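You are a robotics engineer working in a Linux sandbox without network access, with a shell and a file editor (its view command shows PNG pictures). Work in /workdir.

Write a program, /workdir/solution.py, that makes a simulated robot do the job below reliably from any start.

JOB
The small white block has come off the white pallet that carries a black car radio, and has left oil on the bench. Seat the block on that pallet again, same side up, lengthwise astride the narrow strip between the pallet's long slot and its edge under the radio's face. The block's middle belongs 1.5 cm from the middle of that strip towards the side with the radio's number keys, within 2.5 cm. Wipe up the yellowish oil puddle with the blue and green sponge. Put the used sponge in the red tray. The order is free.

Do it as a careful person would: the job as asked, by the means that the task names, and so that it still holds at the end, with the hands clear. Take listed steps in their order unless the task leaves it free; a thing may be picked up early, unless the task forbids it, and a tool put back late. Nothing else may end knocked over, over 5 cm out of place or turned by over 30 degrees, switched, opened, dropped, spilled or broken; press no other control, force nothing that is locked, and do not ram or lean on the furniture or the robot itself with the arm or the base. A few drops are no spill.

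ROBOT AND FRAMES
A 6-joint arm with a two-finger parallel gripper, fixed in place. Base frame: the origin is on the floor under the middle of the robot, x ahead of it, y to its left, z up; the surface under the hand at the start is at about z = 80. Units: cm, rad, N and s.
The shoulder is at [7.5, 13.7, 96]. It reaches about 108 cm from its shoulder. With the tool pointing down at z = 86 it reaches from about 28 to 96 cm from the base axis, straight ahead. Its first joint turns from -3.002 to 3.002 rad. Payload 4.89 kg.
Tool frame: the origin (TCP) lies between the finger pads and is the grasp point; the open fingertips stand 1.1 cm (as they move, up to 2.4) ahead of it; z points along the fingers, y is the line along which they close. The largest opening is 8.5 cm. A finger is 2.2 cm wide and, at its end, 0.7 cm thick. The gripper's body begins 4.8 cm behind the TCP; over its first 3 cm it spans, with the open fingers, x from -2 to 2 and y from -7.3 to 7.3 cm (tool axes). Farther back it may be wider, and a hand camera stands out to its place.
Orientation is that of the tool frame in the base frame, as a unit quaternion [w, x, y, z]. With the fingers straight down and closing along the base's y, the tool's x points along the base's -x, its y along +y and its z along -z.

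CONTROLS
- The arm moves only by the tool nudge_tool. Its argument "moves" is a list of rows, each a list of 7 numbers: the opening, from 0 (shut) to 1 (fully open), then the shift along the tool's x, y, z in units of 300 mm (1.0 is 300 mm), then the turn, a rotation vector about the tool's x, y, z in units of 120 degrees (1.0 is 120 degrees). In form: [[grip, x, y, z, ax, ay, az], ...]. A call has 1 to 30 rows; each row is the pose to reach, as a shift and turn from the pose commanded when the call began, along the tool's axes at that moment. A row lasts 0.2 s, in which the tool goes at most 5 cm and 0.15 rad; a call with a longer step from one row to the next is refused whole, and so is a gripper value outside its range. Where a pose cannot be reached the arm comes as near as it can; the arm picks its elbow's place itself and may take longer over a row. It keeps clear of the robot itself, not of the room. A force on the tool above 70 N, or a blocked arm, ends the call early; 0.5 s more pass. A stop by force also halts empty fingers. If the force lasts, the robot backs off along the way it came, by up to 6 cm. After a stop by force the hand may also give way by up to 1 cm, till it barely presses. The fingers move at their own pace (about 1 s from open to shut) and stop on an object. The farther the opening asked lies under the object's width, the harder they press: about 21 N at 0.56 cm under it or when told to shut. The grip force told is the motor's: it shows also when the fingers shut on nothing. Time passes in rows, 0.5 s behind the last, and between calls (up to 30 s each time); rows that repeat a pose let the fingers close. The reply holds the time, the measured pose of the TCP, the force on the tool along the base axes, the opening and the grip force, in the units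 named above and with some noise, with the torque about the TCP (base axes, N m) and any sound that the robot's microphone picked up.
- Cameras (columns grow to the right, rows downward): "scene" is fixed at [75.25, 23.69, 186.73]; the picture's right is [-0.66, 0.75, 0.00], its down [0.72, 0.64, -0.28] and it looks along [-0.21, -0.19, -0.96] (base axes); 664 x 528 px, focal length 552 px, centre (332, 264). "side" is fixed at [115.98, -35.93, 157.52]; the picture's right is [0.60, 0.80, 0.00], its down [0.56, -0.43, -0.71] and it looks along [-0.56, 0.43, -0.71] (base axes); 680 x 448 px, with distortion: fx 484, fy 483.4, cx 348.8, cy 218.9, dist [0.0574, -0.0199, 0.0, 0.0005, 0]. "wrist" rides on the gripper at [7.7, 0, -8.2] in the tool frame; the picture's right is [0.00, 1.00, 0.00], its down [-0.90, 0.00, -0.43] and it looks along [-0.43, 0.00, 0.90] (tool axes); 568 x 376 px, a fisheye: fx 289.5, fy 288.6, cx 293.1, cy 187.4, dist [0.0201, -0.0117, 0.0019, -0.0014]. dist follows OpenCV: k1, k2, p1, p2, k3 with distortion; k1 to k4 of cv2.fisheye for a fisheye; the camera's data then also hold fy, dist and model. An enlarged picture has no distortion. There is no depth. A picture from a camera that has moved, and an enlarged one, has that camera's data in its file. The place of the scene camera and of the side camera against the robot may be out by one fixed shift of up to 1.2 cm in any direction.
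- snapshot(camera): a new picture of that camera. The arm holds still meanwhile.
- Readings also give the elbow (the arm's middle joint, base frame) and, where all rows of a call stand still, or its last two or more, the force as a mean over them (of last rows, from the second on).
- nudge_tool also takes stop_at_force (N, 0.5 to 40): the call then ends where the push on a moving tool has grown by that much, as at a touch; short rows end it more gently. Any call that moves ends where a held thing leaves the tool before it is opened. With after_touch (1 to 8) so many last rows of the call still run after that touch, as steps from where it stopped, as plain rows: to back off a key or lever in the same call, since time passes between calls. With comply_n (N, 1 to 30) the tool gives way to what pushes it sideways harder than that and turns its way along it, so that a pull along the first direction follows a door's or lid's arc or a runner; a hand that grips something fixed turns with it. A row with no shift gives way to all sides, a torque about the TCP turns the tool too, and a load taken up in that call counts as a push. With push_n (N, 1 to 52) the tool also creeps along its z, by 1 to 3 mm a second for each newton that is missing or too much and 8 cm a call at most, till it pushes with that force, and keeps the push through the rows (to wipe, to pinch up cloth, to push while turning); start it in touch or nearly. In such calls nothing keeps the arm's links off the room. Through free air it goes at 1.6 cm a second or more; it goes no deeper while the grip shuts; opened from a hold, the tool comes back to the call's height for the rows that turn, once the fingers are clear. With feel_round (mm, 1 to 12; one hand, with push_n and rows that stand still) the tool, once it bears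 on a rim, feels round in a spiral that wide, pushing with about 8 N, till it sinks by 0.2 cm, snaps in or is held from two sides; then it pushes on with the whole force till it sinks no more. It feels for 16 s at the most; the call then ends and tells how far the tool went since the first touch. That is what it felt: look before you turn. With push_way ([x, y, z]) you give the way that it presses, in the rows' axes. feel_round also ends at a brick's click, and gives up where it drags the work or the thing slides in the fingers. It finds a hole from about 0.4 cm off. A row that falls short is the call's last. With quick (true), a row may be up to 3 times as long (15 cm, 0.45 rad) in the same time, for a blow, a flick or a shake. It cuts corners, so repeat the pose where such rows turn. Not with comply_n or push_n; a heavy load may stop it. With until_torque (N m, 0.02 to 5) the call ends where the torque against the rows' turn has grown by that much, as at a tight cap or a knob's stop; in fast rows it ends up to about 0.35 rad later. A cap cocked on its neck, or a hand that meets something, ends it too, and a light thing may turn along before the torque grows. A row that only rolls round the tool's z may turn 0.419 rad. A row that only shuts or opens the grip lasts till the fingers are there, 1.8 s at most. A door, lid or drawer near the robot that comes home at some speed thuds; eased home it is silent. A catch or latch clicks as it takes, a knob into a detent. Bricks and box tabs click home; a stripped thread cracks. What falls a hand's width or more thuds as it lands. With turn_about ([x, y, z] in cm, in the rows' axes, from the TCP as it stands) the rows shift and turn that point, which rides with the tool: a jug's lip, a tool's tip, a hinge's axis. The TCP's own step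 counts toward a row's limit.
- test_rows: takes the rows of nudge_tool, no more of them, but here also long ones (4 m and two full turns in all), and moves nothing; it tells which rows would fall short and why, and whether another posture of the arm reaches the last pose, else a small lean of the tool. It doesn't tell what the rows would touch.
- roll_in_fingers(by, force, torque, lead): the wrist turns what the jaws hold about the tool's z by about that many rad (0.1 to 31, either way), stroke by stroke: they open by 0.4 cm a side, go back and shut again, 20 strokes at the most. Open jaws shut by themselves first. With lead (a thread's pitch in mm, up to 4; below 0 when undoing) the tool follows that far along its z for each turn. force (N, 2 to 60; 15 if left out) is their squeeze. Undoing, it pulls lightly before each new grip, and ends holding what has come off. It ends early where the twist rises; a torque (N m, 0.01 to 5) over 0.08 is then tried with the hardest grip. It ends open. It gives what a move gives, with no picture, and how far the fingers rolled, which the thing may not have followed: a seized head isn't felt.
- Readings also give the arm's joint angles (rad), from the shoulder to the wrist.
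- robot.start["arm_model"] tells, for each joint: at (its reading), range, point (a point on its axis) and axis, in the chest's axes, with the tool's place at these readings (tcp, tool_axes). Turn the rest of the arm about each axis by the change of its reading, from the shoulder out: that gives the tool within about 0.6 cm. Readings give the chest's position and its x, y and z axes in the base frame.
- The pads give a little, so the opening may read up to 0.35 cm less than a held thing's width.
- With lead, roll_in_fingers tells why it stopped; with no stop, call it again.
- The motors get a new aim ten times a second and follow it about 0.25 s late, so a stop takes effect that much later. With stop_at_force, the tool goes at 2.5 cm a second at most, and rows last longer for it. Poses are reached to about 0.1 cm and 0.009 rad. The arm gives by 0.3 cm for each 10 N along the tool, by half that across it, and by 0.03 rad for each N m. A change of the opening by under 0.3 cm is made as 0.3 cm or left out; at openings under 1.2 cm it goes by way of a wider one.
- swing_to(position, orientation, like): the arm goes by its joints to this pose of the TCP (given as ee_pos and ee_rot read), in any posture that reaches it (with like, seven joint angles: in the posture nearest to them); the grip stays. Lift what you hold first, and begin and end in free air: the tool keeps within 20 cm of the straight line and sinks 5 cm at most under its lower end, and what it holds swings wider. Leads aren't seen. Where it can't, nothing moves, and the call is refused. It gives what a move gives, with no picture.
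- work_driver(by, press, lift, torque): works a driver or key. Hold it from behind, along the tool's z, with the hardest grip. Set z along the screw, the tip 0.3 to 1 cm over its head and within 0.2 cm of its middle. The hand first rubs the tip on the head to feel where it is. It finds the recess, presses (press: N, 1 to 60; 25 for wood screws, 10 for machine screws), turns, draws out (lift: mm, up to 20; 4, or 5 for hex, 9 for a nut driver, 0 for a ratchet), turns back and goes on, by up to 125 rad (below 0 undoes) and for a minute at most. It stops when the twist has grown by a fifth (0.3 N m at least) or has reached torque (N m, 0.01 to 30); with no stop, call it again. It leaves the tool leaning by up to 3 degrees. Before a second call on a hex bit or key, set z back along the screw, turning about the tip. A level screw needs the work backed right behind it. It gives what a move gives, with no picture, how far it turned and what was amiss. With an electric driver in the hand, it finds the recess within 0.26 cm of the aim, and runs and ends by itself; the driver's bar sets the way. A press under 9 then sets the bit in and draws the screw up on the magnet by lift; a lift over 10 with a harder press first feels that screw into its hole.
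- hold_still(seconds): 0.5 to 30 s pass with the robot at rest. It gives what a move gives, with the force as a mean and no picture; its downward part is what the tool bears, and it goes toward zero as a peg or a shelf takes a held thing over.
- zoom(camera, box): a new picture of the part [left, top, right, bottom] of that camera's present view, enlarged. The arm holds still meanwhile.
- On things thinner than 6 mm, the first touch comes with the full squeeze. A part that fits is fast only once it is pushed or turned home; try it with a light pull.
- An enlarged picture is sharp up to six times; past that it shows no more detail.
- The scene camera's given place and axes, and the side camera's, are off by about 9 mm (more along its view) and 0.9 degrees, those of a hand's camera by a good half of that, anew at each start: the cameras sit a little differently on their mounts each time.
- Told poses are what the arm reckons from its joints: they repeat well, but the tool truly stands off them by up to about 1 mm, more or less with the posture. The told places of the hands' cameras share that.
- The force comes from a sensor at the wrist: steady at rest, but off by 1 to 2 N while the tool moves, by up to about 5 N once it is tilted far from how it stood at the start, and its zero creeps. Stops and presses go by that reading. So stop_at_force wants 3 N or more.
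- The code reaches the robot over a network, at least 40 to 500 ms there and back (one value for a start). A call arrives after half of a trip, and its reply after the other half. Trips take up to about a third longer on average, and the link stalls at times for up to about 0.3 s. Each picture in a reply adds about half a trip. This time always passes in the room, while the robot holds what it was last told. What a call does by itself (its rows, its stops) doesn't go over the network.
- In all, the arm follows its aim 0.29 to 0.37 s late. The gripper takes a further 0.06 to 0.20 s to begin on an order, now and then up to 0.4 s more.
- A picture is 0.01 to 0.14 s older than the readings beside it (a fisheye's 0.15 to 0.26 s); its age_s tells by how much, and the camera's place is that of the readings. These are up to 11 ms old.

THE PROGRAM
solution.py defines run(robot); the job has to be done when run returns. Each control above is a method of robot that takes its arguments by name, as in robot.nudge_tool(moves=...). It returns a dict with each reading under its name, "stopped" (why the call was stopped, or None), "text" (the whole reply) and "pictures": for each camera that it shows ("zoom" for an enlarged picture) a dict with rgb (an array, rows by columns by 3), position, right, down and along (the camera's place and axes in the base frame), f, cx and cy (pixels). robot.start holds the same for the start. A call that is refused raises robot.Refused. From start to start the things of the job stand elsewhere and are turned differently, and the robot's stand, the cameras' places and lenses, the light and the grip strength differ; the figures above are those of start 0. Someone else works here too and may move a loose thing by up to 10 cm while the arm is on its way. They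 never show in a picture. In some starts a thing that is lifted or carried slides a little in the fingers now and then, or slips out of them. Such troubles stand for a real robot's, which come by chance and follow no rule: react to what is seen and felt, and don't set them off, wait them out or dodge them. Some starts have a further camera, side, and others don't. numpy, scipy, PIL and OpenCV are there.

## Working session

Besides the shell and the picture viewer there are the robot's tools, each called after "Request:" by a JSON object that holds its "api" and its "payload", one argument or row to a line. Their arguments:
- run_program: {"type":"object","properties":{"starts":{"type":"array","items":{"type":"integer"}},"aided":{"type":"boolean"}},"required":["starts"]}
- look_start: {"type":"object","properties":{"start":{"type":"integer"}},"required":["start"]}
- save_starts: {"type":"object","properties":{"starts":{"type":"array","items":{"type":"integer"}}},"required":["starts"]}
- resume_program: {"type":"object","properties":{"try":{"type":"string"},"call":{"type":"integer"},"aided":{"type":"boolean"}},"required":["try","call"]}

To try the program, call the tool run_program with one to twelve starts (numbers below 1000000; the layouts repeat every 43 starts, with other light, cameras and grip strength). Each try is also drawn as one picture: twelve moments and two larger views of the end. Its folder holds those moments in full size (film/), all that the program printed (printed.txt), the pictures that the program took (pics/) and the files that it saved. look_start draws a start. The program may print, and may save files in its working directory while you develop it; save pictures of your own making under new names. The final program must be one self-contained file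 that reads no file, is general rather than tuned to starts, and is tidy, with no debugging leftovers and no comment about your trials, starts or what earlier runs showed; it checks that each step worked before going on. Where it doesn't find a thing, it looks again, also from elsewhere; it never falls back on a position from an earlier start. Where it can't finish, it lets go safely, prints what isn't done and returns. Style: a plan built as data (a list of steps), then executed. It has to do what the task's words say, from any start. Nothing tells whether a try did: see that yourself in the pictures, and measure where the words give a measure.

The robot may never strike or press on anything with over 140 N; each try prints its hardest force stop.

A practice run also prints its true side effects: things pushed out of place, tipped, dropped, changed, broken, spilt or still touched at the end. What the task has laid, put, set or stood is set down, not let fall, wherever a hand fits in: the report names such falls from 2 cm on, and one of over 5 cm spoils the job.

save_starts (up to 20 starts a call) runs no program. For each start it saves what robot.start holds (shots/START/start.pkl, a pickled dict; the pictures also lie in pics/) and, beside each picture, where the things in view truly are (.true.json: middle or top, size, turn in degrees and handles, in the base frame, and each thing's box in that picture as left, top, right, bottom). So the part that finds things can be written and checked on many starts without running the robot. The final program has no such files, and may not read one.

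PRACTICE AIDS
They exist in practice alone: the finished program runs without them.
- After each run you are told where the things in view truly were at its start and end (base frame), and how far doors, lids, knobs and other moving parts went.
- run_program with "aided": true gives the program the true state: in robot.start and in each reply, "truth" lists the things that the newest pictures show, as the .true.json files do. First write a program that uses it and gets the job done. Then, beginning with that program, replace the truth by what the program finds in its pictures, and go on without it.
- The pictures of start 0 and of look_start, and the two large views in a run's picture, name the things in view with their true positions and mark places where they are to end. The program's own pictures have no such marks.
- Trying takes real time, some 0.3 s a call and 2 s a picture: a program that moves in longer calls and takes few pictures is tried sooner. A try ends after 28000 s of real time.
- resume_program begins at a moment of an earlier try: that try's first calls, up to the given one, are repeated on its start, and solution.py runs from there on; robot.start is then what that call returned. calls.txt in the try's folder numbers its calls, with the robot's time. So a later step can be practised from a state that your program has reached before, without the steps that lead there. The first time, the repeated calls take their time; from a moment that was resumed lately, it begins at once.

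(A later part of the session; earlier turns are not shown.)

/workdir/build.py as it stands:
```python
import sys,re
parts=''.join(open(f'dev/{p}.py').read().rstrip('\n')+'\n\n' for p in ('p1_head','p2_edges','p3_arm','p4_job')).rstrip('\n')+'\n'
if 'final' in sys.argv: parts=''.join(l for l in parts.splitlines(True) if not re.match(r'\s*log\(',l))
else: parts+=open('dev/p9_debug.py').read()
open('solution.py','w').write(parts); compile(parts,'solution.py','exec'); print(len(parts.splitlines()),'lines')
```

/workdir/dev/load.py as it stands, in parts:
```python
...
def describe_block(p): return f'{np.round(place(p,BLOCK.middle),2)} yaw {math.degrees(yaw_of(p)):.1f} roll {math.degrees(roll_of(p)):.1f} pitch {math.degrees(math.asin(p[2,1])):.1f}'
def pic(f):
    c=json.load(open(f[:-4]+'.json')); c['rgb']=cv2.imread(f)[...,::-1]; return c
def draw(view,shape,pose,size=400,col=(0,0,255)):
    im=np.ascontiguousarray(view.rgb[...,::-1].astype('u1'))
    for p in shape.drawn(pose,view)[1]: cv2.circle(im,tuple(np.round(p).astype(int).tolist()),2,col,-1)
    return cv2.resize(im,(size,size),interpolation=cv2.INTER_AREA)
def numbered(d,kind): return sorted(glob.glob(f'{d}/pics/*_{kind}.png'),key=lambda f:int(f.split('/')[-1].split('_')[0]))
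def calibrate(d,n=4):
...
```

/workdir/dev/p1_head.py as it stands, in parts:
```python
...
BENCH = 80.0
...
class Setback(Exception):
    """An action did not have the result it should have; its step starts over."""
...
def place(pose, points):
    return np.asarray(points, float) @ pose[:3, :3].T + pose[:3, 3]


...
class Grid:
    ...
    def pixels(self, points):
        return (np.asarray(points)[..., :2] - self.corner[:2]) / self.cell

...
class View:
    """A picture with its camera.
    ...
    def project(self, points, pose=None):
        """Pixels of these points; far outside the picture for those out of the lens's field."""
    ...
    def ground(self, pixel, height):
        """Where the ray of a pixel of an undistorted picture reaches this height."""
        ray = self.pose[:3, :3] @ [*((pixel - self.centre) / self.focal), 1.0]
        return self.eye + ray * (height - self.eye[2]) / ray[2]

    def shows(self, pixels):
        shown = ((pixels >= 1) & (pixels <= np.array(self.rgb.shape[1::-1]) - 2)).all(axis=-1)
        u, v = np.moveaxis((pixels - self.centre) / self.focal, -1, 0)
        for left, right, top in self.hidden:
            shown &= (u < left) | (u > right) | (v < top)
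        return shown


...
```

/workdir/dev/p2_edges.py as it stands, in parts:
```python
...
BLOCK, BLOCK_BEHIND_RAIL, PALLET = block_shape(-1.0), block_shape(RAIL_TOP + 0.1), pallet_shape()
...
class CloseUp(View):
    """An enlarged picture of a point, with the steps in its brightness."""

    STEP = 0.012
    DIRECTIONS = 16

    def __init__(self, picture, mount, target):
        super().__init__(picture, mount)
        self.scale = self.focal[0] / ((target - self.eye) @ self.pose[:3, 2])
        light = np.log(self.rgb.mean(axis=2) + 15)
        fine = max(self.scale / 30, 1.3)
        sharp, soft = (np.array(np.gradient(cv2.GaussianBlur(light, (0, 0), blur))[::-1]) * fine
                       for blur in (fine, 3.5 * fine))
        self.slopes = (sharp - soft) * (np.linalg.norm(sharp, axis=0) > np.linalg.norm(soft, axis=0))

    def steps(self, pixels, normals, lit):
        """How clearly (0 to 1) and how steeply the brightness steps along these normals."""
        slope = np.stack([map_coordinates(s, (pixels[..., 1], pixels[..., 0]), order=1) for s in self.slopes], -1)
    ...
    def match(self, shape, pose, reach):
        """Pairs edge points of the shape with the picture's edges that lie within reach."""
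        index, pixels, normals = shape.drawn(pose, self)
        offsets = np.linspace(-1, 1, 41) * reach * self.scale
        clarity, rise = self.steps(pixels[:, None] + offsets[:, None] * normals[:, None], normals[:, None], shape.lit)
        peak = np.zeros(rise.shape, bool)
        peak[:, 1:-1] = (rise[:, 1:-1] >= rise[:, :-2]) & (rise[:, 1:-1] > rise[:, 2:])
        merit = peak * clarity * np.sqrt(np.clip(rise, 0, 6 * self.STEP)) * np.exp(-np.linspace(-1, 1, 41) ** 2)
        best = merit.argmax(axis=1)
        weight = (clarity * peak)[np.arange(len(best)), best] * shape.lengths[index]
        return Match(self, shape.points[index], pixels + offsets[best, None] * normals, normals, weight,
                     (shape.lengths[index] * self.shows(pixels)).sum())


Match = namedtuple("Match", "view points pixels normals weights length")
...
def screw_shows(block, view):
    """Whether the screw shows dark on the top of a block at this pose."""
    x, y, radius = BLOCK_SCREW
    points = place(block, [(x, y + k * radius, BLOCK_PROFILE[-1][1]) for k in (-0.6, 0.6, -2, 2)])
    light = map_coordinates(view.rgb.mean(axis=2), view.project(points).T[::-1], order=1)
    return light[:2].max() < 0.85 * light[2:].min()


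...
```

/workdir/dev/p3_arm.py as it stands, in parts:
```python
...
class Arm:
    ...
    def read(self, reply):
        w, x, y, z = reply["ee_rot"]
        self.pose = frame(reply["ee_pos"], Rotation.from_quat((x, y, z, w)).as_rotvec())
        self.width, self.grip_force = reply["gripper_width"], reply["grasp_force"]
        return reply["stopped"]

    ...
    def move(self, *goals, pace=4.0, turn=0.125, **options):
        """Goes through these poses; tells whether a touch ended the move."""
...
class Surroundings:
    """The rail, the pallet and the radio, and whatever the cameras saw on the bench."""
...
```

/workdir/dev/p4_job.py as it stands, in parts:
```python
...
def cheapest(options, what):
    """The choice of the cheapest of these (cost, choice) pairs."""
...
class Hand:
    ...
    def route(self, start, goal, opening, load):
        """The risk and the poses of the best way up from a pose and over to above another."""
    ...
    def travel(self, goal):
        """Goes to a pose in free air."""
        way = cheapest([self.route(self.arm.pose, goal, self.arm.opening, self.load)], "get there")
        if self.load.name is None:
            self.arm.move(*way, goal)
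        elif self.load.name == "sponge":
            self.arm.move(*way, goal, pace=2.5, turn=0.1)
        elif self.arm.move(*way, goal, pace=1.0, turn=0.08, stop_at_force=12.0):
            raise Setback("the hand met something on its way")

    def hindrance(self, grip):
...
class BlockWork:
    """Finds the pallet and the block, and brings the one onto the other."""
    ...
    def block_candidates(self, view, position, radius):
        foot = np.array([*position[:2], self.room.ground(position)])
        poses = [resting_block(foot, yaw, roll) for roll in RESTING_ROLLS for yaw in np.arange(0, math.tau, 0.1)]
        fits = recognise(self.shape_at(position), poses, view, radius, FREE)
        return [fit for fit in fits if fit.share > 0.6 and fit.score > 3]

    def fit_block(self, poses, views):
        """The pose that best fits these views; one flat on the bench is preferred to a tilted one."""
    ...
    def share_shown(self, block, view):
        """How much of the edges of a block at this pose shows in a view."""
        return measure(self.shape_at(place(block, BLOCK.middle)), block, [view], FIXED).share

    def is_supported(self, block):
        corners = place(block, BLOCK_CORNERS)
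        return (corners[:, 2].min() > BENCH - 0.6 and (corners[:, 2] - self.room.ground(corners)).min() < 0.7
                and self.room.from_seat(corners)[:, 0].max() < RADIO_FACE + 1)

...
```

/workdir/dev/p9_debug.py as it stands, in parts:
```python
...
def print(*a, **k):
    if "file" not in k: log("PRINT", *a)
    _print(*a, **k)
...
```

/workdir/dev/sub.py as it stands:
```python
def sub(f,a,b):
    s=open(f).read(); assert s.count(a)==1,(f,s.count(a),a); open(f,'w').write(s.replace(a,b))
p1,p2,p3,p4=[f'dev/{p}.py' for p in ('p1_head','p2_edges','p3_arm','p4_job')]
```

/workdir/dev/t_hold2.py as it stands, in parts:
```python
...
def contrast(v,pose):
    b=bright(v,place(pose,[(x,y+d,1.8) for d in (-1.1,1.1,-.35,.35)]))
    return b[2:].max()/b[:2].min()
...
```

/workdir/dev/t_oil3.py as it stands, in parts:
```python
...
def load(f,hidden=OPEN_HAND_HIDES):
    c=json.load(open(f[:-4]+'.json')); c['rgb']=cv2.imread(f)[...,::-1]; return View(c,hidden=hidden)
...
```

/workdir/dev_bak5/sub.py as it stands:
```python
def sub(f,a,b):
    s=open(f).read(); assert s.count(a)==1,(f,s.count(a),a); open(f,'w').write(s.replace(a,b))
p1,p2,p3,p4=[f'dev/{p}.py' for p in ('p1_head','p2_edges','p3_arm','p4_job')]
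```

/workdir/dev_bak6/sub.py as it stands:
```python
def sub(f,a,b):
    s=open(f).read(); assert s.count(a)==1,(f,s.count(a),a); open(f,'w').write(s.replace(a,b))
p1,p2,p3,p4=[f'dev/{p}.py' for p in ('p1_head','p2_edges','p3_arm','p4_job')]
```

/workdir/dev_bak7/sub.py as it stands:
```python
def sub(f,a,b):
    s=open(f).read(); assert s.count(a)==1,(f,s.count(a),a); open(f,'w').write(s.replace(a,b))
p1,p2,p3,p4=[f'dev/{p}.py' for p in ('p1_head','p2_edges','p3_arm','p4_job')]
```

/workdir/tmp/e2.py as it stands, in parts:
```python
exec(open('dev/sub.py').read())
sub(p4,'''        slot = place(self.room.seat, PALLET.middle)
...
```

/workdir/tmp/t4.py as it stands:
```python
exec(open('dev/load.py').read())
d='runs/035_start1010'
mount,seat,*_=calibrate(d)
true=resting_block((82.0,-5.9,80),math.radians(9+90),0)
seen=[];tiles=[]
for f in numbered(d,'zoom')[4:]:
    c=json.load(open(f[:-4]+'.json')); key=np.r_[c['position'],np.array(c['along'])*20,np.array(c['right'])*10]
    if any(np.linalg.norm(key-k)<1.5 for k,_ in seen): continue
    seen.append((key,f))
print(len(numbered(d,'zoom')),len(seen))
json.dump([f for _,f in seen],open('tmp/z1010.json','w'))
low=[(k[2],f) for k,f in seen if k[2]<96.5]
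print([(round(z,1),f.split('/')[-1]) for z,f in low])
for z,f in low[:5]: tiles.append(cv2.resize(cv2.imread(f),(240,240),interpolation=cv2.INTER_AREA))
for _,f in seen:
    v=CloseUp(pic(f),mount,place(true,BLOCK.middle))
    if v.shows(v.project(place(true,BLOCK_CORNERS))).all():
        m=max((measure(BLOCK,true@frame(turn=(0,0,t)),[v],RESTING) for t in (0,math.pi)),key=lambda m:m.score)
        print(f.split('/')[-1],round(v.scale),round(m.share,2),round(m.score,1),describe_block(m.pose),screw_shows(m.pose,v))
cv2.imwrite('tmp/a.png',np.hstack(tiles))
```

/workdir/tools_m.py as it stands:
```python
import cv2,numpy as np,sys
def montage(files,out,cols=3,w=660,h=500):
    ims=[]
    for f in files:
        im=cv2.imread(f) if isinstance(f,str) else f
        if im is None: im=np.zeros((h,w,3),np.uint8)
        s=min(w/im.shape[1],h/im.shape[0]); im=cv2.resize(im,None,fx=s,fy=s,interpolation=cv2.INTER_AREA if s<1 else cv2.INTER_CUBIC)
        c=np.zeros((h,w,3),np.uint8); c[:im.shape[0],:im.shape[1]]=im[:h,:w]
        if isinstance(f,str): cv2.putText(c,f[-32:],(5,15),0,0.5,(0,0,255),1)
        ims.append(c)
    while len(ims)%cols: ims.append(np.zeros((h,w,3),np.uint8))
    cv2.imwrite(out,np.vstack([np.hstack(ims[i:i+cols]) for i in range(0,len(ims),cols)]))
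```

View /workdir/tmp/a.png

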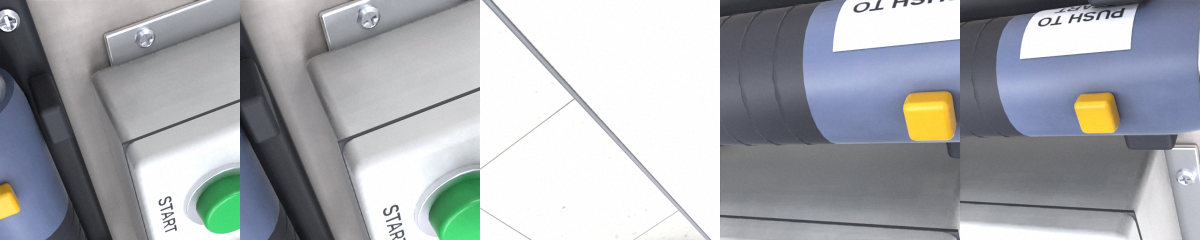

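```bash
cd /workdir && cat > tmp/e3.py <<'EOF'
exec(open('dev/sub.py').read())
sub(p2,'''        self.slopes = (sharp - soft) * (np.linalg.norm(sharp, axis=0) > np.linalg.norm(soft, axis=0))
''','''        self.slopes = (sharp - soft) * (np.linalg.norm(sharp, axis=0) > np.linalg.norm(soft, axis=0))
        darkest = cv2.erode(cv2.GaussianBlur(self.rgb.mean(axis=2), (0, 0), fine), np.ones((round(4 * fine),) * 2))
        self.glare = np.clip((darkest - 245) / 5, 0, 1)
''')
sub(p2,'''        """Pairs edge points of the shape with the picture's edges that lie within reach."""
''','''        """Pairs edge points of the shape with the picture's edges within reach; few are expected in glare."""
''')
sub(p2,'''        return Match(self, shape.points[index], pixels + offsets[best, None] * normals, normals, weight,
                     (shape.lengths[index] * self.shows(pixels)).sum())
''','''        expected = shape.lengths[index] * self.shows(pixels) * (1 - 0.8 * map_coordinates(self.glare, pixels.T[::-1], order=0))
        return Match(self, shape.points[index], pixels + offsets[best, None] * normals, normals, weight,
                     np.maximum(expected, weight).sum())
''')
EOF
python3 tmp/e3.py; python3 tmp/t4.py 2>&1 | tail -6
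cat > tmp/t5.py <<'EOF'
exec(open('dev/load.py').read())
from multiprocessing import Pool
d='runs/035_start1010'
mount,seat,*_=calibrate(d)
class H: pass
h=H(); h.arm=None; h.room=Surroundings(); h.room.seat=seat; w=BlockWork(h)
zs=numbered(d,'zoom')[4:]; uniq=set(json.load(open('tmp/z1010.json')))
def target(f):
    v=View(pic(f),mount); return v.ground(np.array(v.rgb.shape[1::-1])/2,81.0)
def one(pair):
    a,b=pair; p=target(a); first=CloseUp(pic(a),mount,p)
    fits=w.block_candidates(first,p,5.0)
    if not fits: return None
    p=place(fits[0].pose,BLOCK.middle); views=[first,CloseUp(pic(b),mount,p)]
    if not views[1].shows(views[1].project(p)): return None
    fits+=w.block_candidates(views[1],p,2.0); block=w.fit_block([f.pose for f in fits],views)
    sh=[round(float(w.share_shown(block,v)),2) for v in views]
    return a,b,sh,block,w.is_supported(block),draw(views[1],BLOCK,block,240)
def half(f):
    v=View(pic(f),mount); return 284/v.focal[0]*np.linalg.norm(target(f)-v.eye)
hs={f:half(f) for f in zs}
pairs=[(a,b) for a,b in zip(zs,zs[1:]) if (a in uniq or b in uniq) and hs[a]>6.8 and hs[b]<6.8]
res=sorted(filter(None,Pool(4).map(one,pairs)),key=lambda r:-min(r[2]))
print(len(pairs),len(res))
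for r in res[:12]: print(r[0].split('/')[-1],r[2],describe_block(r[3]),r[4])
cv2.imwrite('tmp/a.png',np.hstack([r[5] for r in res[:6]]))
EOF
OMP_NUM_THREADS=1 python3 tmp/t5.py
```

```text
020_zoom.png 32 0.81 6.9 [81.88 -5.7  81.05] yaw 98.4 roll 0.0 pitch -0.1 False
024_zoom.png 53 0.84 8.4 [81.87 -5.78 80.92] yaw 98.7 roll -0.0 pitch -0.1 False
934_zoom.png 60 0.83 6.3 [81.85 -5.72 80.8 ] yaw 98.9 roll -0.3 pitch 0.0 False
943_zoom.png 33 0.86 8.4 [81.88 -5.72 81.1 ] yaw 98.5 roll -0.0 pitch -0.0 False
969_zoom.png 32 0.67 4.7 [81.85 -5.77 81.  ] yaw 98.5 roll 0.1 pitch -0.1 False
1001_zoom.png 36 0.82 7.7 [81.89 -5.74 81.01] yaw 99.0 roll -0.1 pitch -0.1 False
61 46
943_zoom.png [0.81, 0.83] [81.88 -5.77 80.93] yaw 98.6 roll -0.1 pitch -0.1 True
020_zoom.png [0.78, 0.84] [81.89 -5.77 80.9 ] yaw 98.6 roll 0.0 pitch -0.1 True
602_zoom.png [0.65, 0.77] [ 82.47 -53.05  80.84] yaw -45.2 roll -0.0 pitch 0.0 True
354_zoom.png [0.62, 0.69] [ 68.36 -32.47  86.46] yaw -44.8 roll -93.4 pitch 2.0 False
130_zoom.png [0.61, 0.71] [ 79.69 -47.87  81.18] yaw -133.7 roll -90.1 pitch 0.1 True
795_zoom.png [0.6, 0.9] [ 85.5  -59.2   78.97] yaw -47.9 roll 53.7 pitch -3.8 False
437_zoom.png [0.62, 0.57] [ 61.04 -27.56  82.47] yaw 45.2 roll -92.1 pitch -3.5 False
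164_zoom.png [0.61, 0.55] [ 61.09 -27.64  81.55] yaw 45.9 roll -90.4 pitch -0.1 True
1797_zoom.png [0.53, 0.63] [ 95.15 -24.82  81.45] yaw -137.0 roll -88.2 pitch 5.3 True
2353_zoom.png [0.57, 0.53] [ 61.14 -27.66  80.87] yaw 45.5 roll -90.8 pitch -0.0 True
3176_zoom.png [0.53, 0.59] [ 95.83 -25.54  81.17] yaw -136.2 roll -89.9 pitch 0.0 True
3068_zoom.png [0.51, 0.75] [ 63.28 -30.96  82.48] yaw -134.9 roll -87.6 pitch -0.4 False
```

View /workdir/tmp/a.png

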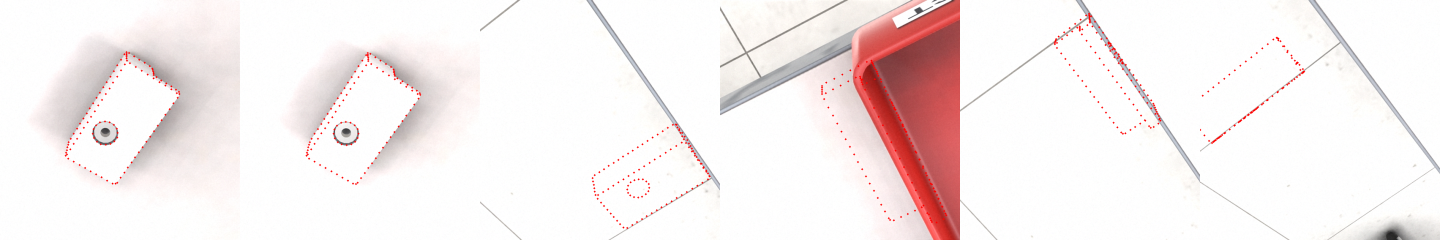

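```bash
cd /workdir && cat > tmp/e4.py <<'EOF'
exec(open('dev/sub.py').read())
sub(p2,'''        expected = shape.lengths[index] * self.shows(pixels) * (1 - 0.8 * map_coordinates(self.glare, pixels.T[::-1], order=0))
''','''        glare = map_coordinates(self.glare, pixels.T[::-1], order=0)
        expected = shape.lengths[index] * self.shows(pixels) * (1 - 0.8 * glare)
''')
sub(p2,'''    """Whether the screw shows dark on the top of a block at this pose."""''','''    """Whether the screw shows dark on the top of a block at this pose; glare leaves less contrast."""''')
sub(p2,'''    return light[:2].max() < 0.85 * light[2:].min()''','''    return light[:2].max() < np.interp(light[2:].min(), (240, 250), (0.85, 0.96)) * light[2:].min()''')
sub(p2,'''    """An enlarged picture of a point, with the steps in its brightness."""''','''    """An enlarged picture of a point, with the steps in its brightness and the parts that are burnt out."""''')
sub(p4,'''        """Goes to a pose in free air."""
        way = cheapest([self.route(self.arm.pose, goal, self.arm.opening, self.load)], "get there")
        if self.load.name is None:
            self.arm.move(*way, goal)
        elif self.load.name == "sponge":
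            self.arm.move(*way, goal, pace=2.5, turn=0.1)
        elif self.arm.move(*way, goal, pace=1.0, turn=0.08, stop_at_force=12.0):
            raise Setback("the hand met something on its way")
''','''        """Goes to a pose in free air; warily where it carries the block or comes down among the things."""
        way = cheapest([self.route(self.arm.pose, goal, self.arm.opening, self.load)], "get there")
        if self.load.name == "sponge":
            self.arm.move(*way, goal, pace=2.5, turn=0.1)
        elif self.load.name is None and goal[2, 3] > BENCH + 15:
            self.arm.move(*way, goal)
        elif self.arm.move(*way, goal, pace=1.0, turn=0.08, stop_at_force=12.0):
            raise Setback("the hand met something on its way")
''')
EOF
python3 tmp/e4.py; python3 tmp/t4.py 2>&1 | tail -6; python3 build.py; python3 - <<'EOF'
import json,glob
seen={}
for f in glob.glob('shots/20*/pics/*.true.json'):
    t=json.load(open(f)); t=t if isinstance(t,list) else t.get('things',t)
    for o in t:
        if 'middle' in o and 'size' in o and 'radio' not in o['name']: seen[o['name']]=(round(o['middle'][2]+o['size'][2]/2-80,1))
print(sorted(seen.items(),key=lambda kv:-kv[1])[:16])
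EOF
```

```text
020_zoom.png 32 0.81 6.9 [81.88 -5.7  81.05] yaw 98.4 roll 0.0 pitch -0.1 False
024_zoom.png 53 0.84 8.4 [81.87 -5.78 80.92] yaw 98.7 roll -0.0 pitch -0.1 True
934_zoom.png 60 0.83 6.3 [81.85 -5.72 80.8 ] yaw 98.9 roll -0.3 pitch 0.0 False
943_zoom.png 33 0.86 8.4 [81.88 -5.72 81.1 ] yaw 98.5 roll -0.0 pitch -0.0 False
969_zoom.png 32 0.67 4.7 [81.85 -5.77 81.  ] yaw 98.5 roll 0.1 pitch -0.1 False
1001_zoom.png 36 0.82 7.7 [81.89 -5.74 81.01] yaw 99.0 roll -0.1 pitch -0.1 False
1671 lines
[]
```

Request:
{"api": "run_program", "payload": {
  "starts": [1007,1010,124]
}}

```text
start 1007: the program ran to its end; ended at 187 s after 107 calls; force stops 0; side effects: none; picture: runs/037_start1007/film.png
truly, at the start (base frame, cm): small white edge block middle [83.6, -3.4, 80.9], turned -46.0 degrees; pallet front edge top [90.7, 16.8, 80.0], turned -45.0 degrees; sponge middle [41.4, 7.6, 81.6]; reject tray middle [76.4, -33.6, 82.7], turned -56.0 degrees
truly, at the end (base frame, cm): small white edge block middle [90.9, 16.7, 80.9], turned -45.0 degrees; pallet front edge top [90.7, 16.8, 80.0], turned -45.0 degrees; sponge middle [76.6, -33.6, 82.0]; reject tray middle [76.4, -33.6, 82.7], turned -56.0 degrees; screwdriver bit middle [91.9, -18.8, 83.1], turned to -0.0 degrees (shut 0.0, open 360.0); screwdriver chuck middle [93.7, -20.6, 83.1], slid to -0.0 (shut 0.0, open 0.3); radio number one key middle [99.3, 15.7, 92.1], slid to -0.0 (shut 0.0, open 0.1); radio eject key middle [100.6, 14.9, 93.6], slid to -0.0 (shut 0.0, open 0.1); radio upper right soft key middle [97.6, 16.8, 90.2], slid to -0.0 (shut 0.0, open 0.1); steel screw dish middle [96.9, -11.3, 80.9], turned -45.0 degrees; radio upper left soft key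 middle [88.9, 25.5, 90.2], slid to -0.0 (shut 0.0, open 0.1); radio power key middle [87.0, 28.5, 93.6], slid to -0.0 (shut 0.0, open 0.1); radio am key middle [87.4, 27.6, 92.0], slid to -0.0 (shut 0.0, open 0.1); radio lower right soft key middle [97.4, 16.6, 88.1], slid to -0.0 (shut 0.0, open 0.1); radio disc key middle [87.3, 27.4, 90.4], slid to -0.0 (shut 0.0, open 0.1); radio lower left soft key middle [88.7, 25.3, 88.1], slid to -0.0 (shut 0.0, open 0.1)
truly, parts that move: radio power key slides from 0 (shut) to 1 (open) mm: -0 at the start, -0 to -0 on the way, -0 at the end; radio am key slides from 0 (shut) to 1 (open) mm: -0 at the start, -0 to -0 on the way, -0 at the end; radio upper left soft key slides from 0 (shut) to 1 (open) mm: -0 at the start, -0 to -0 on the way, -0 at the end; radio eject key slides from 0 (shut) to 1 (open) mm: -0 at the start, -0 to -0 on the way, -0 at the end; radio number one key slides from 0 (shut) to 1 (open) mm: -0 at the start, -0 to -0 on the way, -0 at the end; radio upper right soft key slides from 0 (shut) to 1 (open) mm: -0 at the start, -0 to -0 on the way, -0 at the end; radio fm key slides from 0 (shut) to 1 (open) mm: -0 at the start, -0 to -0 on the way, -0 at the end; radio disc key slides from 0 (shut) to 1 (open) mm: -0 at the start, -0 to -0 on the way, -0 at the end
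done: the pallet is found and measured
done: the block is seated on the pallet
done: the oil is wiped up
done: the sponge is laid in the red tray
done: the block is in its seat at the end
done: the hand is clear of the work

start 1010: the program ran to its end; ended at 284 s after 166 calls; force stops 0; side effects: none; picture: runs/037_start1010/film.png
truly, at the start (base frame, cm): small white edge block middle [81.9, -5.9, 80.9], turned 9.0 degrees; pallet front edge top [90.7, 16.8, 80.0], turned -45.0 degrees; sponge middle [60.4, 11.6, 81.6]; reject tray middle [68.2, -25.0, 82.7], turned -45.0 degrees; printer lid middle [17.7, 40.3, 88.2], turned to -0.0 degrees (shut 0.0, open 110.0); blue print button middle [14.4, 32.8, 87.7], slid to -0.0 (shut 0.0, open 0.2); label printer plug middle [37.0, 46.2, 86.2], turned -45.0 degrees; scan button middle [46.9, 28.8, 82.6], slid to -0.0 (shut 0.0, open 0.2); yellow code scanner middle [47.7, 27.9, 81.3], turned -45.0 degrees; label printer middle [15.3, 37.9, 83.9], turned -45.0 degrees; label printer cord middle [30.6, 44.2, 80.8]
truly, at the end (base frame, cm): small white edge block middle [90.9, 16.8, 80.9], turned -45.0 degrees; pallet front edge top [90.7, 16.8, 80.0], turned -45.0 degrees; sponge middle [68.3, -24.8, 82.0]; reject tray middle [68.2, -25.0, 82.7], turned -45.0 degrees; screwdriver bit middle [91.9, -18.8, 83.1], turned to -0.0 degrees (shut 0.0, open 360.0); screwdriver chuck middle [93.7, -20.6, 83.1], slid to -0.0 (shut 0.0, open 0.3); radio number one key middle [99.3, 15.7, 92.1], slid to -0.0 (shut 0.0, open 0.1); radio eject key middle [100.6, 14.9, 93.6], slid to -0.0 (shut 0.0, open 0.1); radio upper right soft key middle [97.6, 16.8, 90.2], slid to -0.0 (shut 0.0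, open 0.1); steel screw dish middle [96.9, -11.3, 80.9], turned -45.0 degrees; radio number four key middle [99.2, 15.5, 90.8], slid to -0.0 (shut 0.0, open 0.1); radio number two key middle [100.5, 14.7, 92.1], slid to -0.0 (shut 0.0, open 0.1); radio upper left soft key middle [88.9, 25.5, 90.2], slid to -0.0 (shut 0.0, open 0.1); radio power key middle [87.0, 28.5, 93.6], slid to -0.0 (shut 0.0, open 0.1); radio am key middle [87.4, 27.6, 92.0], slid to -0.0 (shut 0.0, open 0.1); radio number five key middle [100.3, 14.6, 90.8], slid to -0.0 (shut 0.0, open 0.1)
truly, parts that move: printer lid turns from 0 (shut) to 110 (open) degrees: -0 at the start, -0 to -0 on the way, -0 at the end; blue print button slides from 0 (shut) to 2 (open) mm: -0 at the start, -0 to -0 on the way, -0 at the end; scan button slides from 0 (shut) to 2 (open) mm: -0 at the start, -0 to -0 on the way, -0 at the end; radio power key slides from 0 (shut) to 1 (open) mm: -0 at the start, -0 to -0 on the way, -0 at the end; radio am key slides from 0 (shut) to 1 (open) mm: -0 at the start, -0 to -0 on the way, -0 at the end; radio upper left soft key slides from 0 (shut) to 1 (open) mm: -0 at the start, -0 to -0 on the way, -0 at the end; radio fm key slides from 0 (shut) to 1 (open) mm: -0 at the start, -0 to -0 on the way, -0 at the end; radio disc key slides from 0 (shut) to 1 (open) mm: -0 at the start, -0 to -0 on the way, -0 at the end
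setback: the block is no longer where it was
done: the pallet is found and measured
done: the block is seated on the pallet
done: the oil is wiped up
done: the sponge is laid in the red tray
done: the block is in its seat at the end
done: the hand is clear of the work

start 124: the program ran to its end; ended at 290 s after 136 calls; force stops 0; side effects: none; picture: runs/037_start124/film.png
truly, at the start (base frame, cm): small white edge block middle [52.2, 43.8, 80.9], turned 164.0 degrees; pallet front edge top [47.3, 71.0, 80.0], turned 0.0 degrees; sponge middle [25.1, 54.9, 81.6]; reject tray middle [56.5, 53.8, 82.7], turned 100.0 degrees
truly, at the end (base frame, cm): small white edge block middle [47.6, 71.1, 80.9], turned 0.0 degrees; pallet front edge top [47.3, 71.0, 80.0], turned 0.0 degrees; sponge middle [56.6, 53.6, 82.0]; reject tray middle [56.5, 53.8, 82.7], turned 100.0 degrees; screwdriver bit middle [73.2, 46.7, 83.1], turned to -0.0 degrees (shut 0.0, open 360.0); screwdriver chuck middle [75.8, 46.7, 83.1], slid to -0.0 (shut 0.0, open 0.3); radio number one key middle [54.2, 76.3, 92.1], slid to -0.0 (shut 0.0, open 0.1); steel screw dish middle [71.5, 55.5, 80.9], turned 0.0 degrees; radio eject key middle [55.7, 76.7, 93.6], slid to -0.0 (shut 0.0, open 0.1); radio upper right soft key middle [52.2, 75.9, 90.2], slid to -0.0 (shut 0.0, open 0.1); radio number four key middle [54.2, 76.1, 90.8], slid to -0.0 (shut 0.0, open 0.1); radio number two key middle [55.7, 76.4, 92.1], slid to -0.0 (shut 0.0, open 0.1); radio upper left soft key middle [39.9, 75.9, 90.2], slid to -0.0 (shut 0.0, open 0.1); radio power key middle [36.4, 76.7, 93.6], slid to -0.0 (shut 0.0, open 0.1); radio number five key middle [55.7, 76.3, 90.8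], slid to -0.0 (shut 0.0, open 0.1); radio number seven key middle [54.2, 75.9, 89.5], slid to -0.0 (shut 0.0, open 0.1)
truly, parts that move: radio power key slides from 0 (shut) to 1 (open) mm: -0 at the start, -0 to -0 on the way, -0 at the end; radio am key slides from 0 (shut) to 1 (open) mm: -0 at the start, -0 to -0 on the way, -0 at the end; radio upper left soft key slides from 0 (shut) to 1 (open) mm: -0 at the start, -0 to -0 on the way, -0 at the end; radio eject key slides from 0 (shut) to 1 (open) mm: -0 at the start, -0 to -0 on the way, -0 at the end; radio fm key slides from 0 (shut) to 1 (open) mm: -0 at the start, -0 to -0 on the way, -0 at the end; radio number one key slides from 0 (shut) to 1 (open) mm: -0 at the start, -0 to -0 on the way, -0 at the end; radio disc key slides from 0 (shut) to 1 (open) mm: -0 at the start, -0 to -0 on the way, -0 at the end; radio upper right soft key slides from 0 (shut) to 1 (open) mm: -0 at the start, -0 to -0 on the way, -0 at the end
done: the pallet is found and measured
done: the block is seated on the pallet
done: the oil is wiped up
done: the sponge is laid in the red tray
done: the block is in its seat at the end
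done: the hand is clear of the work
```

```bash
cd /workdir; python3 show.py 37.1010 | grep -vE "^(PIC|jaws|move|choose)" | cut -c1-170 | head -60; python3 show.py 37.1007 | grep -E "^(mount|edge|two looks|seated|tray|sponge )" | cut -c1-150
```

```text
tray news 179.5
sighting spot_seats 0.83 [88.1 17.2 80. ]
mount [-0.06 -0.03 -0.02] [-0.0057 -0.0045 -0.0007] [90.91 16.84 80.  ] yaw 44.8 0.77
sighting spot_blocks 0.2 [79.2 -5.5 81. ]
first look [79.2 -5.5 81. ] [(5.9, 0.76), (5.8, 0.76)]
two looks 0.72 [81.89 -5.78 80.9 ] yaw 8.6 roll -0.1 pitch -0.2
first look [ 63.4 -17.1  81.5] [(6.0, 0.65), (5.4, 0.64)]
two looks 0.57 [ 64.55 -19.44  86.82] yaw 45.2 roll -76.2 pitch -0.7
first look [ 96.2 -16.7  81.5] []
sighting spot_blocks 0.05 [ 71.2 -38.8  81. ]
first look [ 71.2 -38.8  81. ] [(8.1, 0.77), (5.9, 0.68)]
two looks 0.41 [ 68.88 -34.73  81.23] yaw -45.4 roll -93.1 pitch -5.5
sighting spot_blocks 0.2 [79.2 -5.5 81. ]
first look [79.2 -5.5 81. ] [(6.3, 0.81), (6.2, 0.8)]
two looks 0.77 [81.9  -5.77 80.87] yaw 8.5 roll 0.1 pitch -0.1
seated? -22.32 -9.7 -0.03 0.936
transfer 0.0 0.36 [87.72 13.67 82.5 ] yaw -45.2 roll -0.0 pitch 0.0
hover 0.17 [81.92 -5.76 80.9 ] yaw 8.4 roll 0.0 pitch -0.1
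PRINT setback: the block is no longer where it was
first look [81.9 -5.8 80.9] []
first look [ 96.9 -16.8  81.5] [(6.1, 0.75), (5.9, 0.63)]
two looks 0.58 [102.86 -18.35  80.86] yaw 44.3 roll -180.0 pitch 0.1
first look [89.4 -5.8 80.9] [(9.9, 0.87), (9.9, 0.87)]
two looks 0.82 [90.93 -4.5  80.96] yaw 8.3 roll -0.2 pitch -0.2
seated? -15.02 -15.15 0.06 0.933
transfer 0.0 0.36 [87.72 13.67 82.5 ] yaw -45.2 roll -0.0 pitch 0.0
hover 0.83 [90.95 -4.49 80.87] yaw 8.3 roll -0.4 pitch -0.3
hold 0.89 0.18 [87.73 13.78 82.27] yaw -45.0 roll -2.3 pitch -0.1 expected [87.69 13.65 82.38] yaw -45.0 roll 0.2 pitch -0.1
edge at [0.25 0.   0.83]
set down at 0.25 [91.05 16.99 81.16] yaw -45.3 roll 0.1 pitch -0.2
first look [91.1 17.  81.2] [(9.2, 0.89), (8.5, 0.86)]
two looks 0.89 [90.82 16.89 80.93] yaw -45.2 roll -0.1 pitch -0.0
seated? -0.03 0.1 0.03 0.003
sighting spot_puddles 0.77 [57.2 -7.8 81. ]
puddles [(0.65, array([60.8, -7.2, 80. ]), array([5.7, 5.3]))]
sighting spot_trays 1.0 [ 64.8 -25.7  81. ]
tray ('[ 68.2  -24.73  80.  ] yaw 45.8', 0.95, 0.95)
sighting spot_sponges 1.0 [56.9 12.3 81. ]
sponge ('[60.6  11.73 80.  ] yaw 140.9', (9.0, 6.0, 3.2), 0.9, 0.9)
sponge ('[60.43 11.72 80.  ] yaw 140.9', (9.0, 6.0, 3.2), 0.94, 0.98)
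oil left 0.0 seen 1.0
tray ('[ 68.34 -25.01  80.  ] yaw 44.7', 0.97, 0.26)
sponge down at 0.56
sponge looks 60.375
tray ('[ 68.14 -24.75  80.  ] yaw 44.7', 0.93, 0.67)
sponge in tray 49.2 0.0
first look [90.8 16.9 80.9] [(9.4, 0.89), (8.8, 0.87)]
two looks 0.87 [90.85 16.9  80.94] yaw -45.2 roll -0.1 pitch -0.0
seated? -0.0 0.09 0.04 0.002
PRINT done: the pallet is found and measured
PRINT done: the block is seated on the pallet
PRINT done: the oil is wiped up
PRINT done: the sponge is laid in the red tray
PRINT done: the block is in its seat at the end
PRINT done: the hand is clear of the work
cpu 38.850600987
tray news 169.5
mount [-0.07  0.21 -1.94] [-0.0108  0.0024  0.0032] [90.93 16.82 79.91] yaw 45.0 0.71
two looks 0.86 [83.56 -3.29 80.74] yaw -46.3 roll -0.4 pitch -0.1
seated? -19.43 -9.01 -0.16 0.024
edge at [ 0.23 -0.04  0.83]
two looks 0.9 [90.86 16.8  80.83] yaw -45.0 roll -0.0 pitch -0.0
seated? -0.06 0.04 -0.07 0.001
tray ('[ 76.44 -33.53  80.  ] yaw 34.4', 0.95, 0.94)
sponge ('[41.55  7.84 80.  ] yaw 18.3', (9.0, 6.0, 3.2), 0.91, 0.94)
sponge ('[41.44  7.69 80.  ] yaw 19.5', (9.0, 6.0, 3.2), 0.94, 0.97)
tray ('[ 76.53 -33.63  80.  ] yaw 33.2', 0.95, 0.29)
sponge down at 0.5
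sponge looks 60.25
tray ('[ 76.25 -33.43  80.  ] yaw 33.2', 0.91, 0.64)
sponge in tray 50.5 0.0
two looks 0.89 [90.87 16.8  80.82] yaw -45.1 roll -0.0 pitch -0.1
seated? -0.06 0.03 -0.08 0.002
```

```bash
cd /workdir && python3 build.py final && awk 'length>120' solution.py; cp solution.py tmp/final_v6.py; rm -rf dev_bak8; cp -r dev dev_bak8; md5sum solution.py; python3 build.py
```

```text
1604 lines
5259554ca87d89d677910be80dcde578  solution.py
1671 lines
```

Request:
{"api": "save_starts", "payload": {
  "starts": [2020,2021,2022,2023,2024,2025,2026,2027,2028,2029,2030,2031,2032,2033,2034,2035,2036,2037,2038,2039]
}}

```text
shots/2020: start.pkl, pics/000_scene.true.json, pics/000_wrist.true.json, pics/000_side.true.json
shots/2021: start.pkl, pics/000_scene.true.json, pics/000_wrist.true.json, pics/000_side.true.json
shots/2022: start.pkl, pics/000_scene.true.json, pics/000_wrist.true.json, pics/000_side.true.json
shots/2023: start.pkl, pics/000_scene.true.json, pics/000_wrist.true.json, pics/000_side.true.json
shots/2024: start.pkl, pics/000_scene.true.json, pics/000_wrist.true.json, pics/000_side.true.json
shots/2025: start.pkl, pics/000_scene.true.json, pics/000_wrist.true.json, pics/000_side.true.json
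shots/2026: start.pkl, pics/000_scene.true.json, pics/000_wrist.true.json, pics/000_side.true.json
shots/2027: start.pkl, pics/000_scene.true.json, pics/000_wrist.true.json, pics/000_side.true.json
shots/2028: start.pkl, pics/000_scene.true.json, pics/000_wrist.true.json, pics/000_side.true.json
shots/2029: start.pkl, pics/000_scene.true.json, pics/000_wrist.true.json, pics/000_side.true.json
shots/2030: start.pkl, pics/000_scene.true.json, pics/000_wrist.true.json, pics/000_side.true.json
shots/2031: start.pkl, pics/000_scene.true.json, pics/000_wrist.true.json, pics/000_side.true.json
shots/2032: start.pkl, pics/000_scene.true.json, pics/000_wrist.true.json, pics/000_side.true.json
shots/2033: start.pkl, pics/000_scene.true.json, pics/000_wrist.true.json, pics/000_side.true.json
shots/2034: start.pkl, pics/000_scene.true.json, pics/000_wrist.true.json, pics/000_side.true.json
shots/2035: start.pkl, pics/000_scene.true.json, pics/000_wrist.true.json, pics/000_side.true.json
shots/2036: start.pkl, pics/000_scene.true.json, pics/000_wrist.true.json, pics/000_side.true.json
shots/2037: start.pkl, pics/000_scene.true.json, pics/000_wrist.true.json, pics/000_side.true.json
shots/2038: start.pkl, pics/000_scene.true.json, pics/000_wrist.true.json, pics/000_side.true.json
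shots/2039: start.pkl, pics/000_scene.true.json, pics/000_wrist.true.json, pics/000_side.true.json
```

Request:
{"api": "save_starts", "payload": {
  "starts": [2040,2041,2042,2043,2044,2045,2046,2047,2048,2049,2050,2051,2052,2053,2054,2055,2056,2057,2058,2059]
}}

```text
shots/2040: start.pkl, pics/000_scene.true.json, pics/000_wrist.true.json, pics/000_side.true.json
shots/2041: start.pkl, pics/000_scene.true.json, pics/000_wrist.true.json, pics/000_side.true.json
shots/2042: start.pkl, pics/000_scene.true.json, pics/000_wrist.true.json, pics/000_side.true.json
shots/2043: start.pkl, pics/000_scene.true.json, pics/000_wrist.true.json, pics/000_side.true.json
shots/2044: start.pkl, pics/000_scene.true.json, pics/000_wrist.true.json, pics/000_side.true.json
shots/2045: start.pkl, pics/000_scene.true.json, pics/000_wrist.true.json, pics/000_side.true.json
shots/2046: start.pkl, pics/000_scene.true.json, pics/000_wrist.true.json, pics/000_side.true.json
shots/2047: start.pkl, pics/000_scene.true.json, pics/000_wrist.true.json, pics/000_side.true.json
shots/2048: start.pkl, pics/000_scene.true.json, pics/000_wrist.true.json, pics/000_side.true.json
shots/2049: start.pkl, pics/000_scene.true.json, pics/000_wrist.true.json, pics/000_side.true.json
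shots/2050: start.pkl, pics/000_scene.true.json, pics/000_wrist.true.json, pics/000_side.true.json
shots/2051: start.pkl, pics/000_scene.true.json, pics/000_wrist.true.json, pics/000_side.true.json
shots/2052: start.pkl, pics/000_scene.true.json, pics/000_wrist.true.json, pics/000_side.true.json
shots/2053: start.pkl, pics/000_scene.true.json, pics/000_wrist.true.json, pics/000_side.true.json
shots/2054: start.pkl, pics/000_scene.true.json, pics/000_wrist.true.json, pics/000_side.true.json
shots/2055: start.pkl, pics/000_scene.true.json, pics/000_wrist.true.json, pics/000_side.true.json
shots/2056: start.pkl, pics/000_scene.true.json, pics/000_wrist.true.json, pics/000_side.true.json
shots/2057: start.pkl, pics/000_scene.true.json, pics/000_wrist.true.json, pics/000_side.true.json
shots/2058: start.pkl, pics/000_scene.true.json, pics/000_wrist.true.json, pics/000_side.true.json
shots/2059: start.pkl, pics/000_scene.true.json, pics/000_wrist.true.json, pics/000_side.true.json
```

Request:
{"api": "save_starts", "payload": {
  "starts": [2060,2061,2062,2063,2064,2065,2066,2067,2068,2069,2070,2071,2072,2073,2074,2075,2076,2077,2078,2079]
}}

```text
shots/2060: start.pkl, pics/000_scene.true.json, pics/000_wrist.true.json, pics/000_side.true.json
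shots/2061: start.pkl, pics/000_scene.true.json, pics/000_wrist.true.json, pics/000_side.true.json
shots/2062: start.pkl, pics/000_scene.true.json, pics/000_wrist.true.json, pics/000_side.true.json
shots/2063: start.pkl, pics/000_scene.true.json, pics/000_wrist.true.json, pics/000_side.true.json
shots/2064: start.pkl, pics/000_scene.true.json, pics/000_wrist.true.json, pics/000_side.true.json
shots/2065: start.pkl, pics/000_scene.true.json, pics/000_wrist.true.json, pics/000_side.true.json
shots/2066: start.pkl, pics/000_scene.true.json, pics/000_wrist.true.json, pics/000_side.true.json
shots/2067: start.pkl, pics/000_scene.true.json, pics/000_wrist.true.json, pics/000_side.true.json
shots/2068: start.pkl, pics/000_scene.true.json, pics/000_wrist.true.json, pics/000_side.true.json
shots/2069: start.pkl, pics/000_scene.true.json, pics/000_wrist.true.json, pics/000_side.true.json
shots/2070: start.pkl, pics/000_scene.true.json, pics/000_wrist.true.json, pics/000_side.true.json
shots/2071: start.pkl, pics/000_scene.true.json, pics/000_wrist.true.json, pics/000_side.true.json
shots/2072: start.pkl, pics/000_scene.true.json, pics/000_wrist.true.json, pics/000_side.true.json
shots/2073: start.pkl, pics/000_scene.true.json, pics/000_wrist.true.json, pics/000_side.true.json
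shots/2074: start.pkl, pics/000_scene.true.json, pics/000_wrist.true.json, pics/000_side.true.json
shots/2075: start.pkl, pics/000_scene.true.json, pics/000_wrist.true.json, pics/000_side.true.json
shots/2076: start.pkl, pics/000_scene.true.json, pics/000_wrist.true.json, pics/000_side.true.json
shots/2077: start.pkl, pics/000_scene.true.json, pics/000_wrist.true.json, pics/000_side.true.json
shots/2078: start.pkl, pics/000_scene.true.json, pics/000_wrist.true.json, pics/000_side.true.json
shots/2079: start.pkl, pics/000_scene.true.json, pics/000_wrist.true.json, pics/000_side.true.json
```

Request:
{"api": "save_starts", "payload": {
  "starts": [2080,2081,2082,2083,2084,2085,2086,2087,2088,2089,2090,2091,2092,2093,2094,2095,2096,2097,2098,2099]
}}

```text
shots/2080: start.pkl, pics/000_scene.true.json, pics/000_wrist.true.json, pics/000_side.true.json
shots/2081: start.pkl, pics/000_scene.true.json, pics/000_wrist.true.json, pics/000_side.true.json
shots/2082: start.pkl, pics/000_scene.true.json, pics/000_wrist.true.json, pics/000_side.true.json
shots/2083: start.pkl, pics/000_scene.true.json, pics/000_wrist.true.json, pics/000_side.true.json
shots/2084: start.pkl, pics/000_scene.true.json, pics/000_wrist.true.json, pics/000_side.true.json
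shots/2085: start.pkl, pics/000_scene.true.json, pics/000_wrist.true.json, pics/000_side.true.json
shots/2086: start.pkl, pics/000_scene.true.json, pics/000_wrist.true.json, pics/000_side.true.json
shots/2087: start.pkl, pics/000_scene.true.json, pics/000_wrist.true.json, pics/000_side.true.json
shots/2088: start.pkl, pics/000_scene.true.json, pics/000_wrist.true.json, pics/000_side.true.json
shots/2089: start.pkl, pics/000_scene.true.json, pics/000_wrist.true.json, pics/000_side.true.json
shots/2090: start.pkl, pics/000_scene.true.json, pics/000_wrist.true.json, pics/000_side.true.json
shots/2091: start.pkl, pics/000_scene.true.json, pics/000_wrist.true.json, pics/000_side.true.json
shots/2092: start.pkl, pics/000_scene.true.json, pics/000_wrist.true.json, pics/000_side.true.json
shots/2093: start.pkl, pics/000_scene.true.json, pics/000_wrist.true.json, pics/000_side.true.json
shots/2094: start.pkl, pics/000_scene.true.json, pics/000_wrist.true.json, pics/000_side.true.json
shots/2095: start.pkl, pics/000_scene.true.json, pics/000_wrist.true.json, pics/000_side.true.json
shots/2096: start.pkl, pics/000_scene.true.json, pics/000_wrist.true.json, pics/000_side.true.json
shots/2097: start.pkl, pics/000_scene.true.json, pics/000_wrist.true.json, pics/000_side.true.json
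shots/2098: start.pkl, pics/000_scene.true.json, pics/000_wrist.true.json, pics/000_side.true.json
shots/2099: start.pkl, pics/000_scene.true.json, pics/000_wrist.true.json, pics/000_side.true.json
```

Request:
{"api": "save_starts", "payload": {
  "starts": [2100,2101,2102,2103,2104,2105,2106,2107,2108,2109,2110,2111,2112,2113,2114,2115,2116,2117,2118,2119]
}}

```text
shots/2100: start.pkl, pics/000_scene.true.json, pics/000_wrist.true.json, pics/000_side.true.json
shots/2101: start.pkl, pics/000_scene.true.json, pics/000_wrist.true.json, pics/000_side.true.json
shots/2102: start.pkl, pics/000_scene.true.json, pics/000_wrist.true.json, pics/000_side.true.json
shots/2103: start.pkl, pics/000_scene.true.json, pics/000_wrist.true.json, pics/000_side.true.json
shots/2104: start.pkl, pics/000_scene.true.json, pics/000_wrist.true.json, pics/000_side.true.json
shots/2105: start.pkl, pics/000_scene.true.json, pics/000_wrist.true.json, pics/000_side.true.json
shots/2106: start.pkl, pics/000_scene.true.json, pics/000_wrist.true.json, pics/000_side.true.json
shots/2107: start.pkl, pics/000_scene.true.json, pics/000_wrist.true.json, pics/000_side.true.json
shots/2108: start.pkl, pics/000_scene.true.json, pics/000_wrist.true.json, pics/000_side.true.json
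shots/2109: start.pkl, pics/000_scene.true.json, pics/000_wrist.true.json, pics/000_side.true.json
shots/2110: start.pkl, pics/000_scene.true.json, pics/000_wrist.true.json, pics/000_side.true.json
shots/2111: start.pkl, pics/000_scene.true.json, pics/000_wrist.true.json, pics/000_side.true.json
shots/2112: start.pkl, pics/000_scene.true.json, pics/000_wrist.true.json, pics/000_side.true.json
shots/2113: start.pkl, pics/000_scene.true.json, pics/000_wrist.true.json, pics/000_side.true.json
shots/2114: start.pkl, pics/000_scene.true.json, pics/000_wrist.true.json, pics/000_side.true.json
shots/2115: start.pkl, pics/000_scene.true.json, pics/000_wrist.true.json, pics/000_side.true.json
shots/2116: start.pkl, pics/000_scene.true.json, pics/000_wrist.true.json, pics/000_side.true.json
shots/2117: start.pkl, pics/000_scene.true.json, pics/000_wrist.true.json, pics/000_side.true.json
shots/2118: start.pkl, pics/000_scene.true.json, pics/000_wrist.true.json, pics/000_side.true.json
shots/2119: start.pkl, pics/000_scene.true.json, pics/000_wrist.true.json, pics/000_side.true.json
```

Request:
{"api": "save_starts", "payload": {
  "starts": [2120,2121,2122,2123,2124,2125,2126,2127,2128,2129,2130,2131,2132,2133,2134,2135,2136,2137,2138,2139]
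}}

```text
shots/2120: start.pkl, pics/000_scene.true.json, pics/000_wrist.true.json, pics/000_side.true.json
shots/2121: start.pkl, pics/000_scene.true.json, pics/000_wrist.true.json, pics/000_side.true.json
shots/2122: start.pkl, pics/000_scene.true.json, pics/000_wrist.true.json, pics/000_side.true.json
shots/2123: start.pkl, pics/000_scene.true.json, pics/000_wrist.true.json, pics/000_side.true.json
shots/2124: start.pkl, pics/000_scene.true.json, pics/000_wrist.true.json, pics/000_side.true.json
shots/2125: start.pkl, pics/000_scene.true.json, pics/000_wrist.true.json, pics/000_side.true.json
shots/2126: start.pkl, pics/000_scene.true.json, pics/000_wrist.true.json, pics/000_side.true.json
shots/2127: start.pkl, pics/000_scene.true.json, pics/000_wrist.true.json, pics/000_side.true.json
shots/2128: start.pkl, pics/000_scene.true.json, pics/000_wrist.true.json, pics/000_side.true.json
shots/2129: start.pkl, pics/000_scene.true.json, pics/000_wrist.true.json, pics/000_side.true.json
shots/2130: start.pkl, pics/000_scene.true.json, pics/000_wrist.true.json, pics/000_side.true.json
shots/2131: start.pkl, pics/000_scene.true.json, pics/000_wrist.true.json, pics/000_side.true.json
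shots/2132: start.pkl, pics/000_scene.true.json, pics/000_wrist.true.json, pics/000_side.true.json
shots/2133: start.pkl, pics/000_scene.true.json, pics/000_wrist.true.json, pics/000_side.true.json
shots/2134: start.pkl, pics/000_scene.true.json, pics/000_wrist.true.json, pics/000_side.true.json
shots/2135: start.pkl, pics/000_scene.true.json, pics/000_wrist.true.json, pics/000_side.true.json
shots/2136: start.pkl, pics/000_scene.true.json, pics/000_wrist.true.json, pics/000_side.true.json
shots/2137: start.pkl, pics/000_scene.true.json, pics/000_wrist.true.json, pics/000_side.true.json
shots/2138: start.pkl, pics/000_scene.true.json, pics/000_wrist.true.json, pics/000_side.true.json
shots/2139: start.pkl, pics/000_scene.true.json, pics/000_wrist.true.json, pics/000_side.true.json
```

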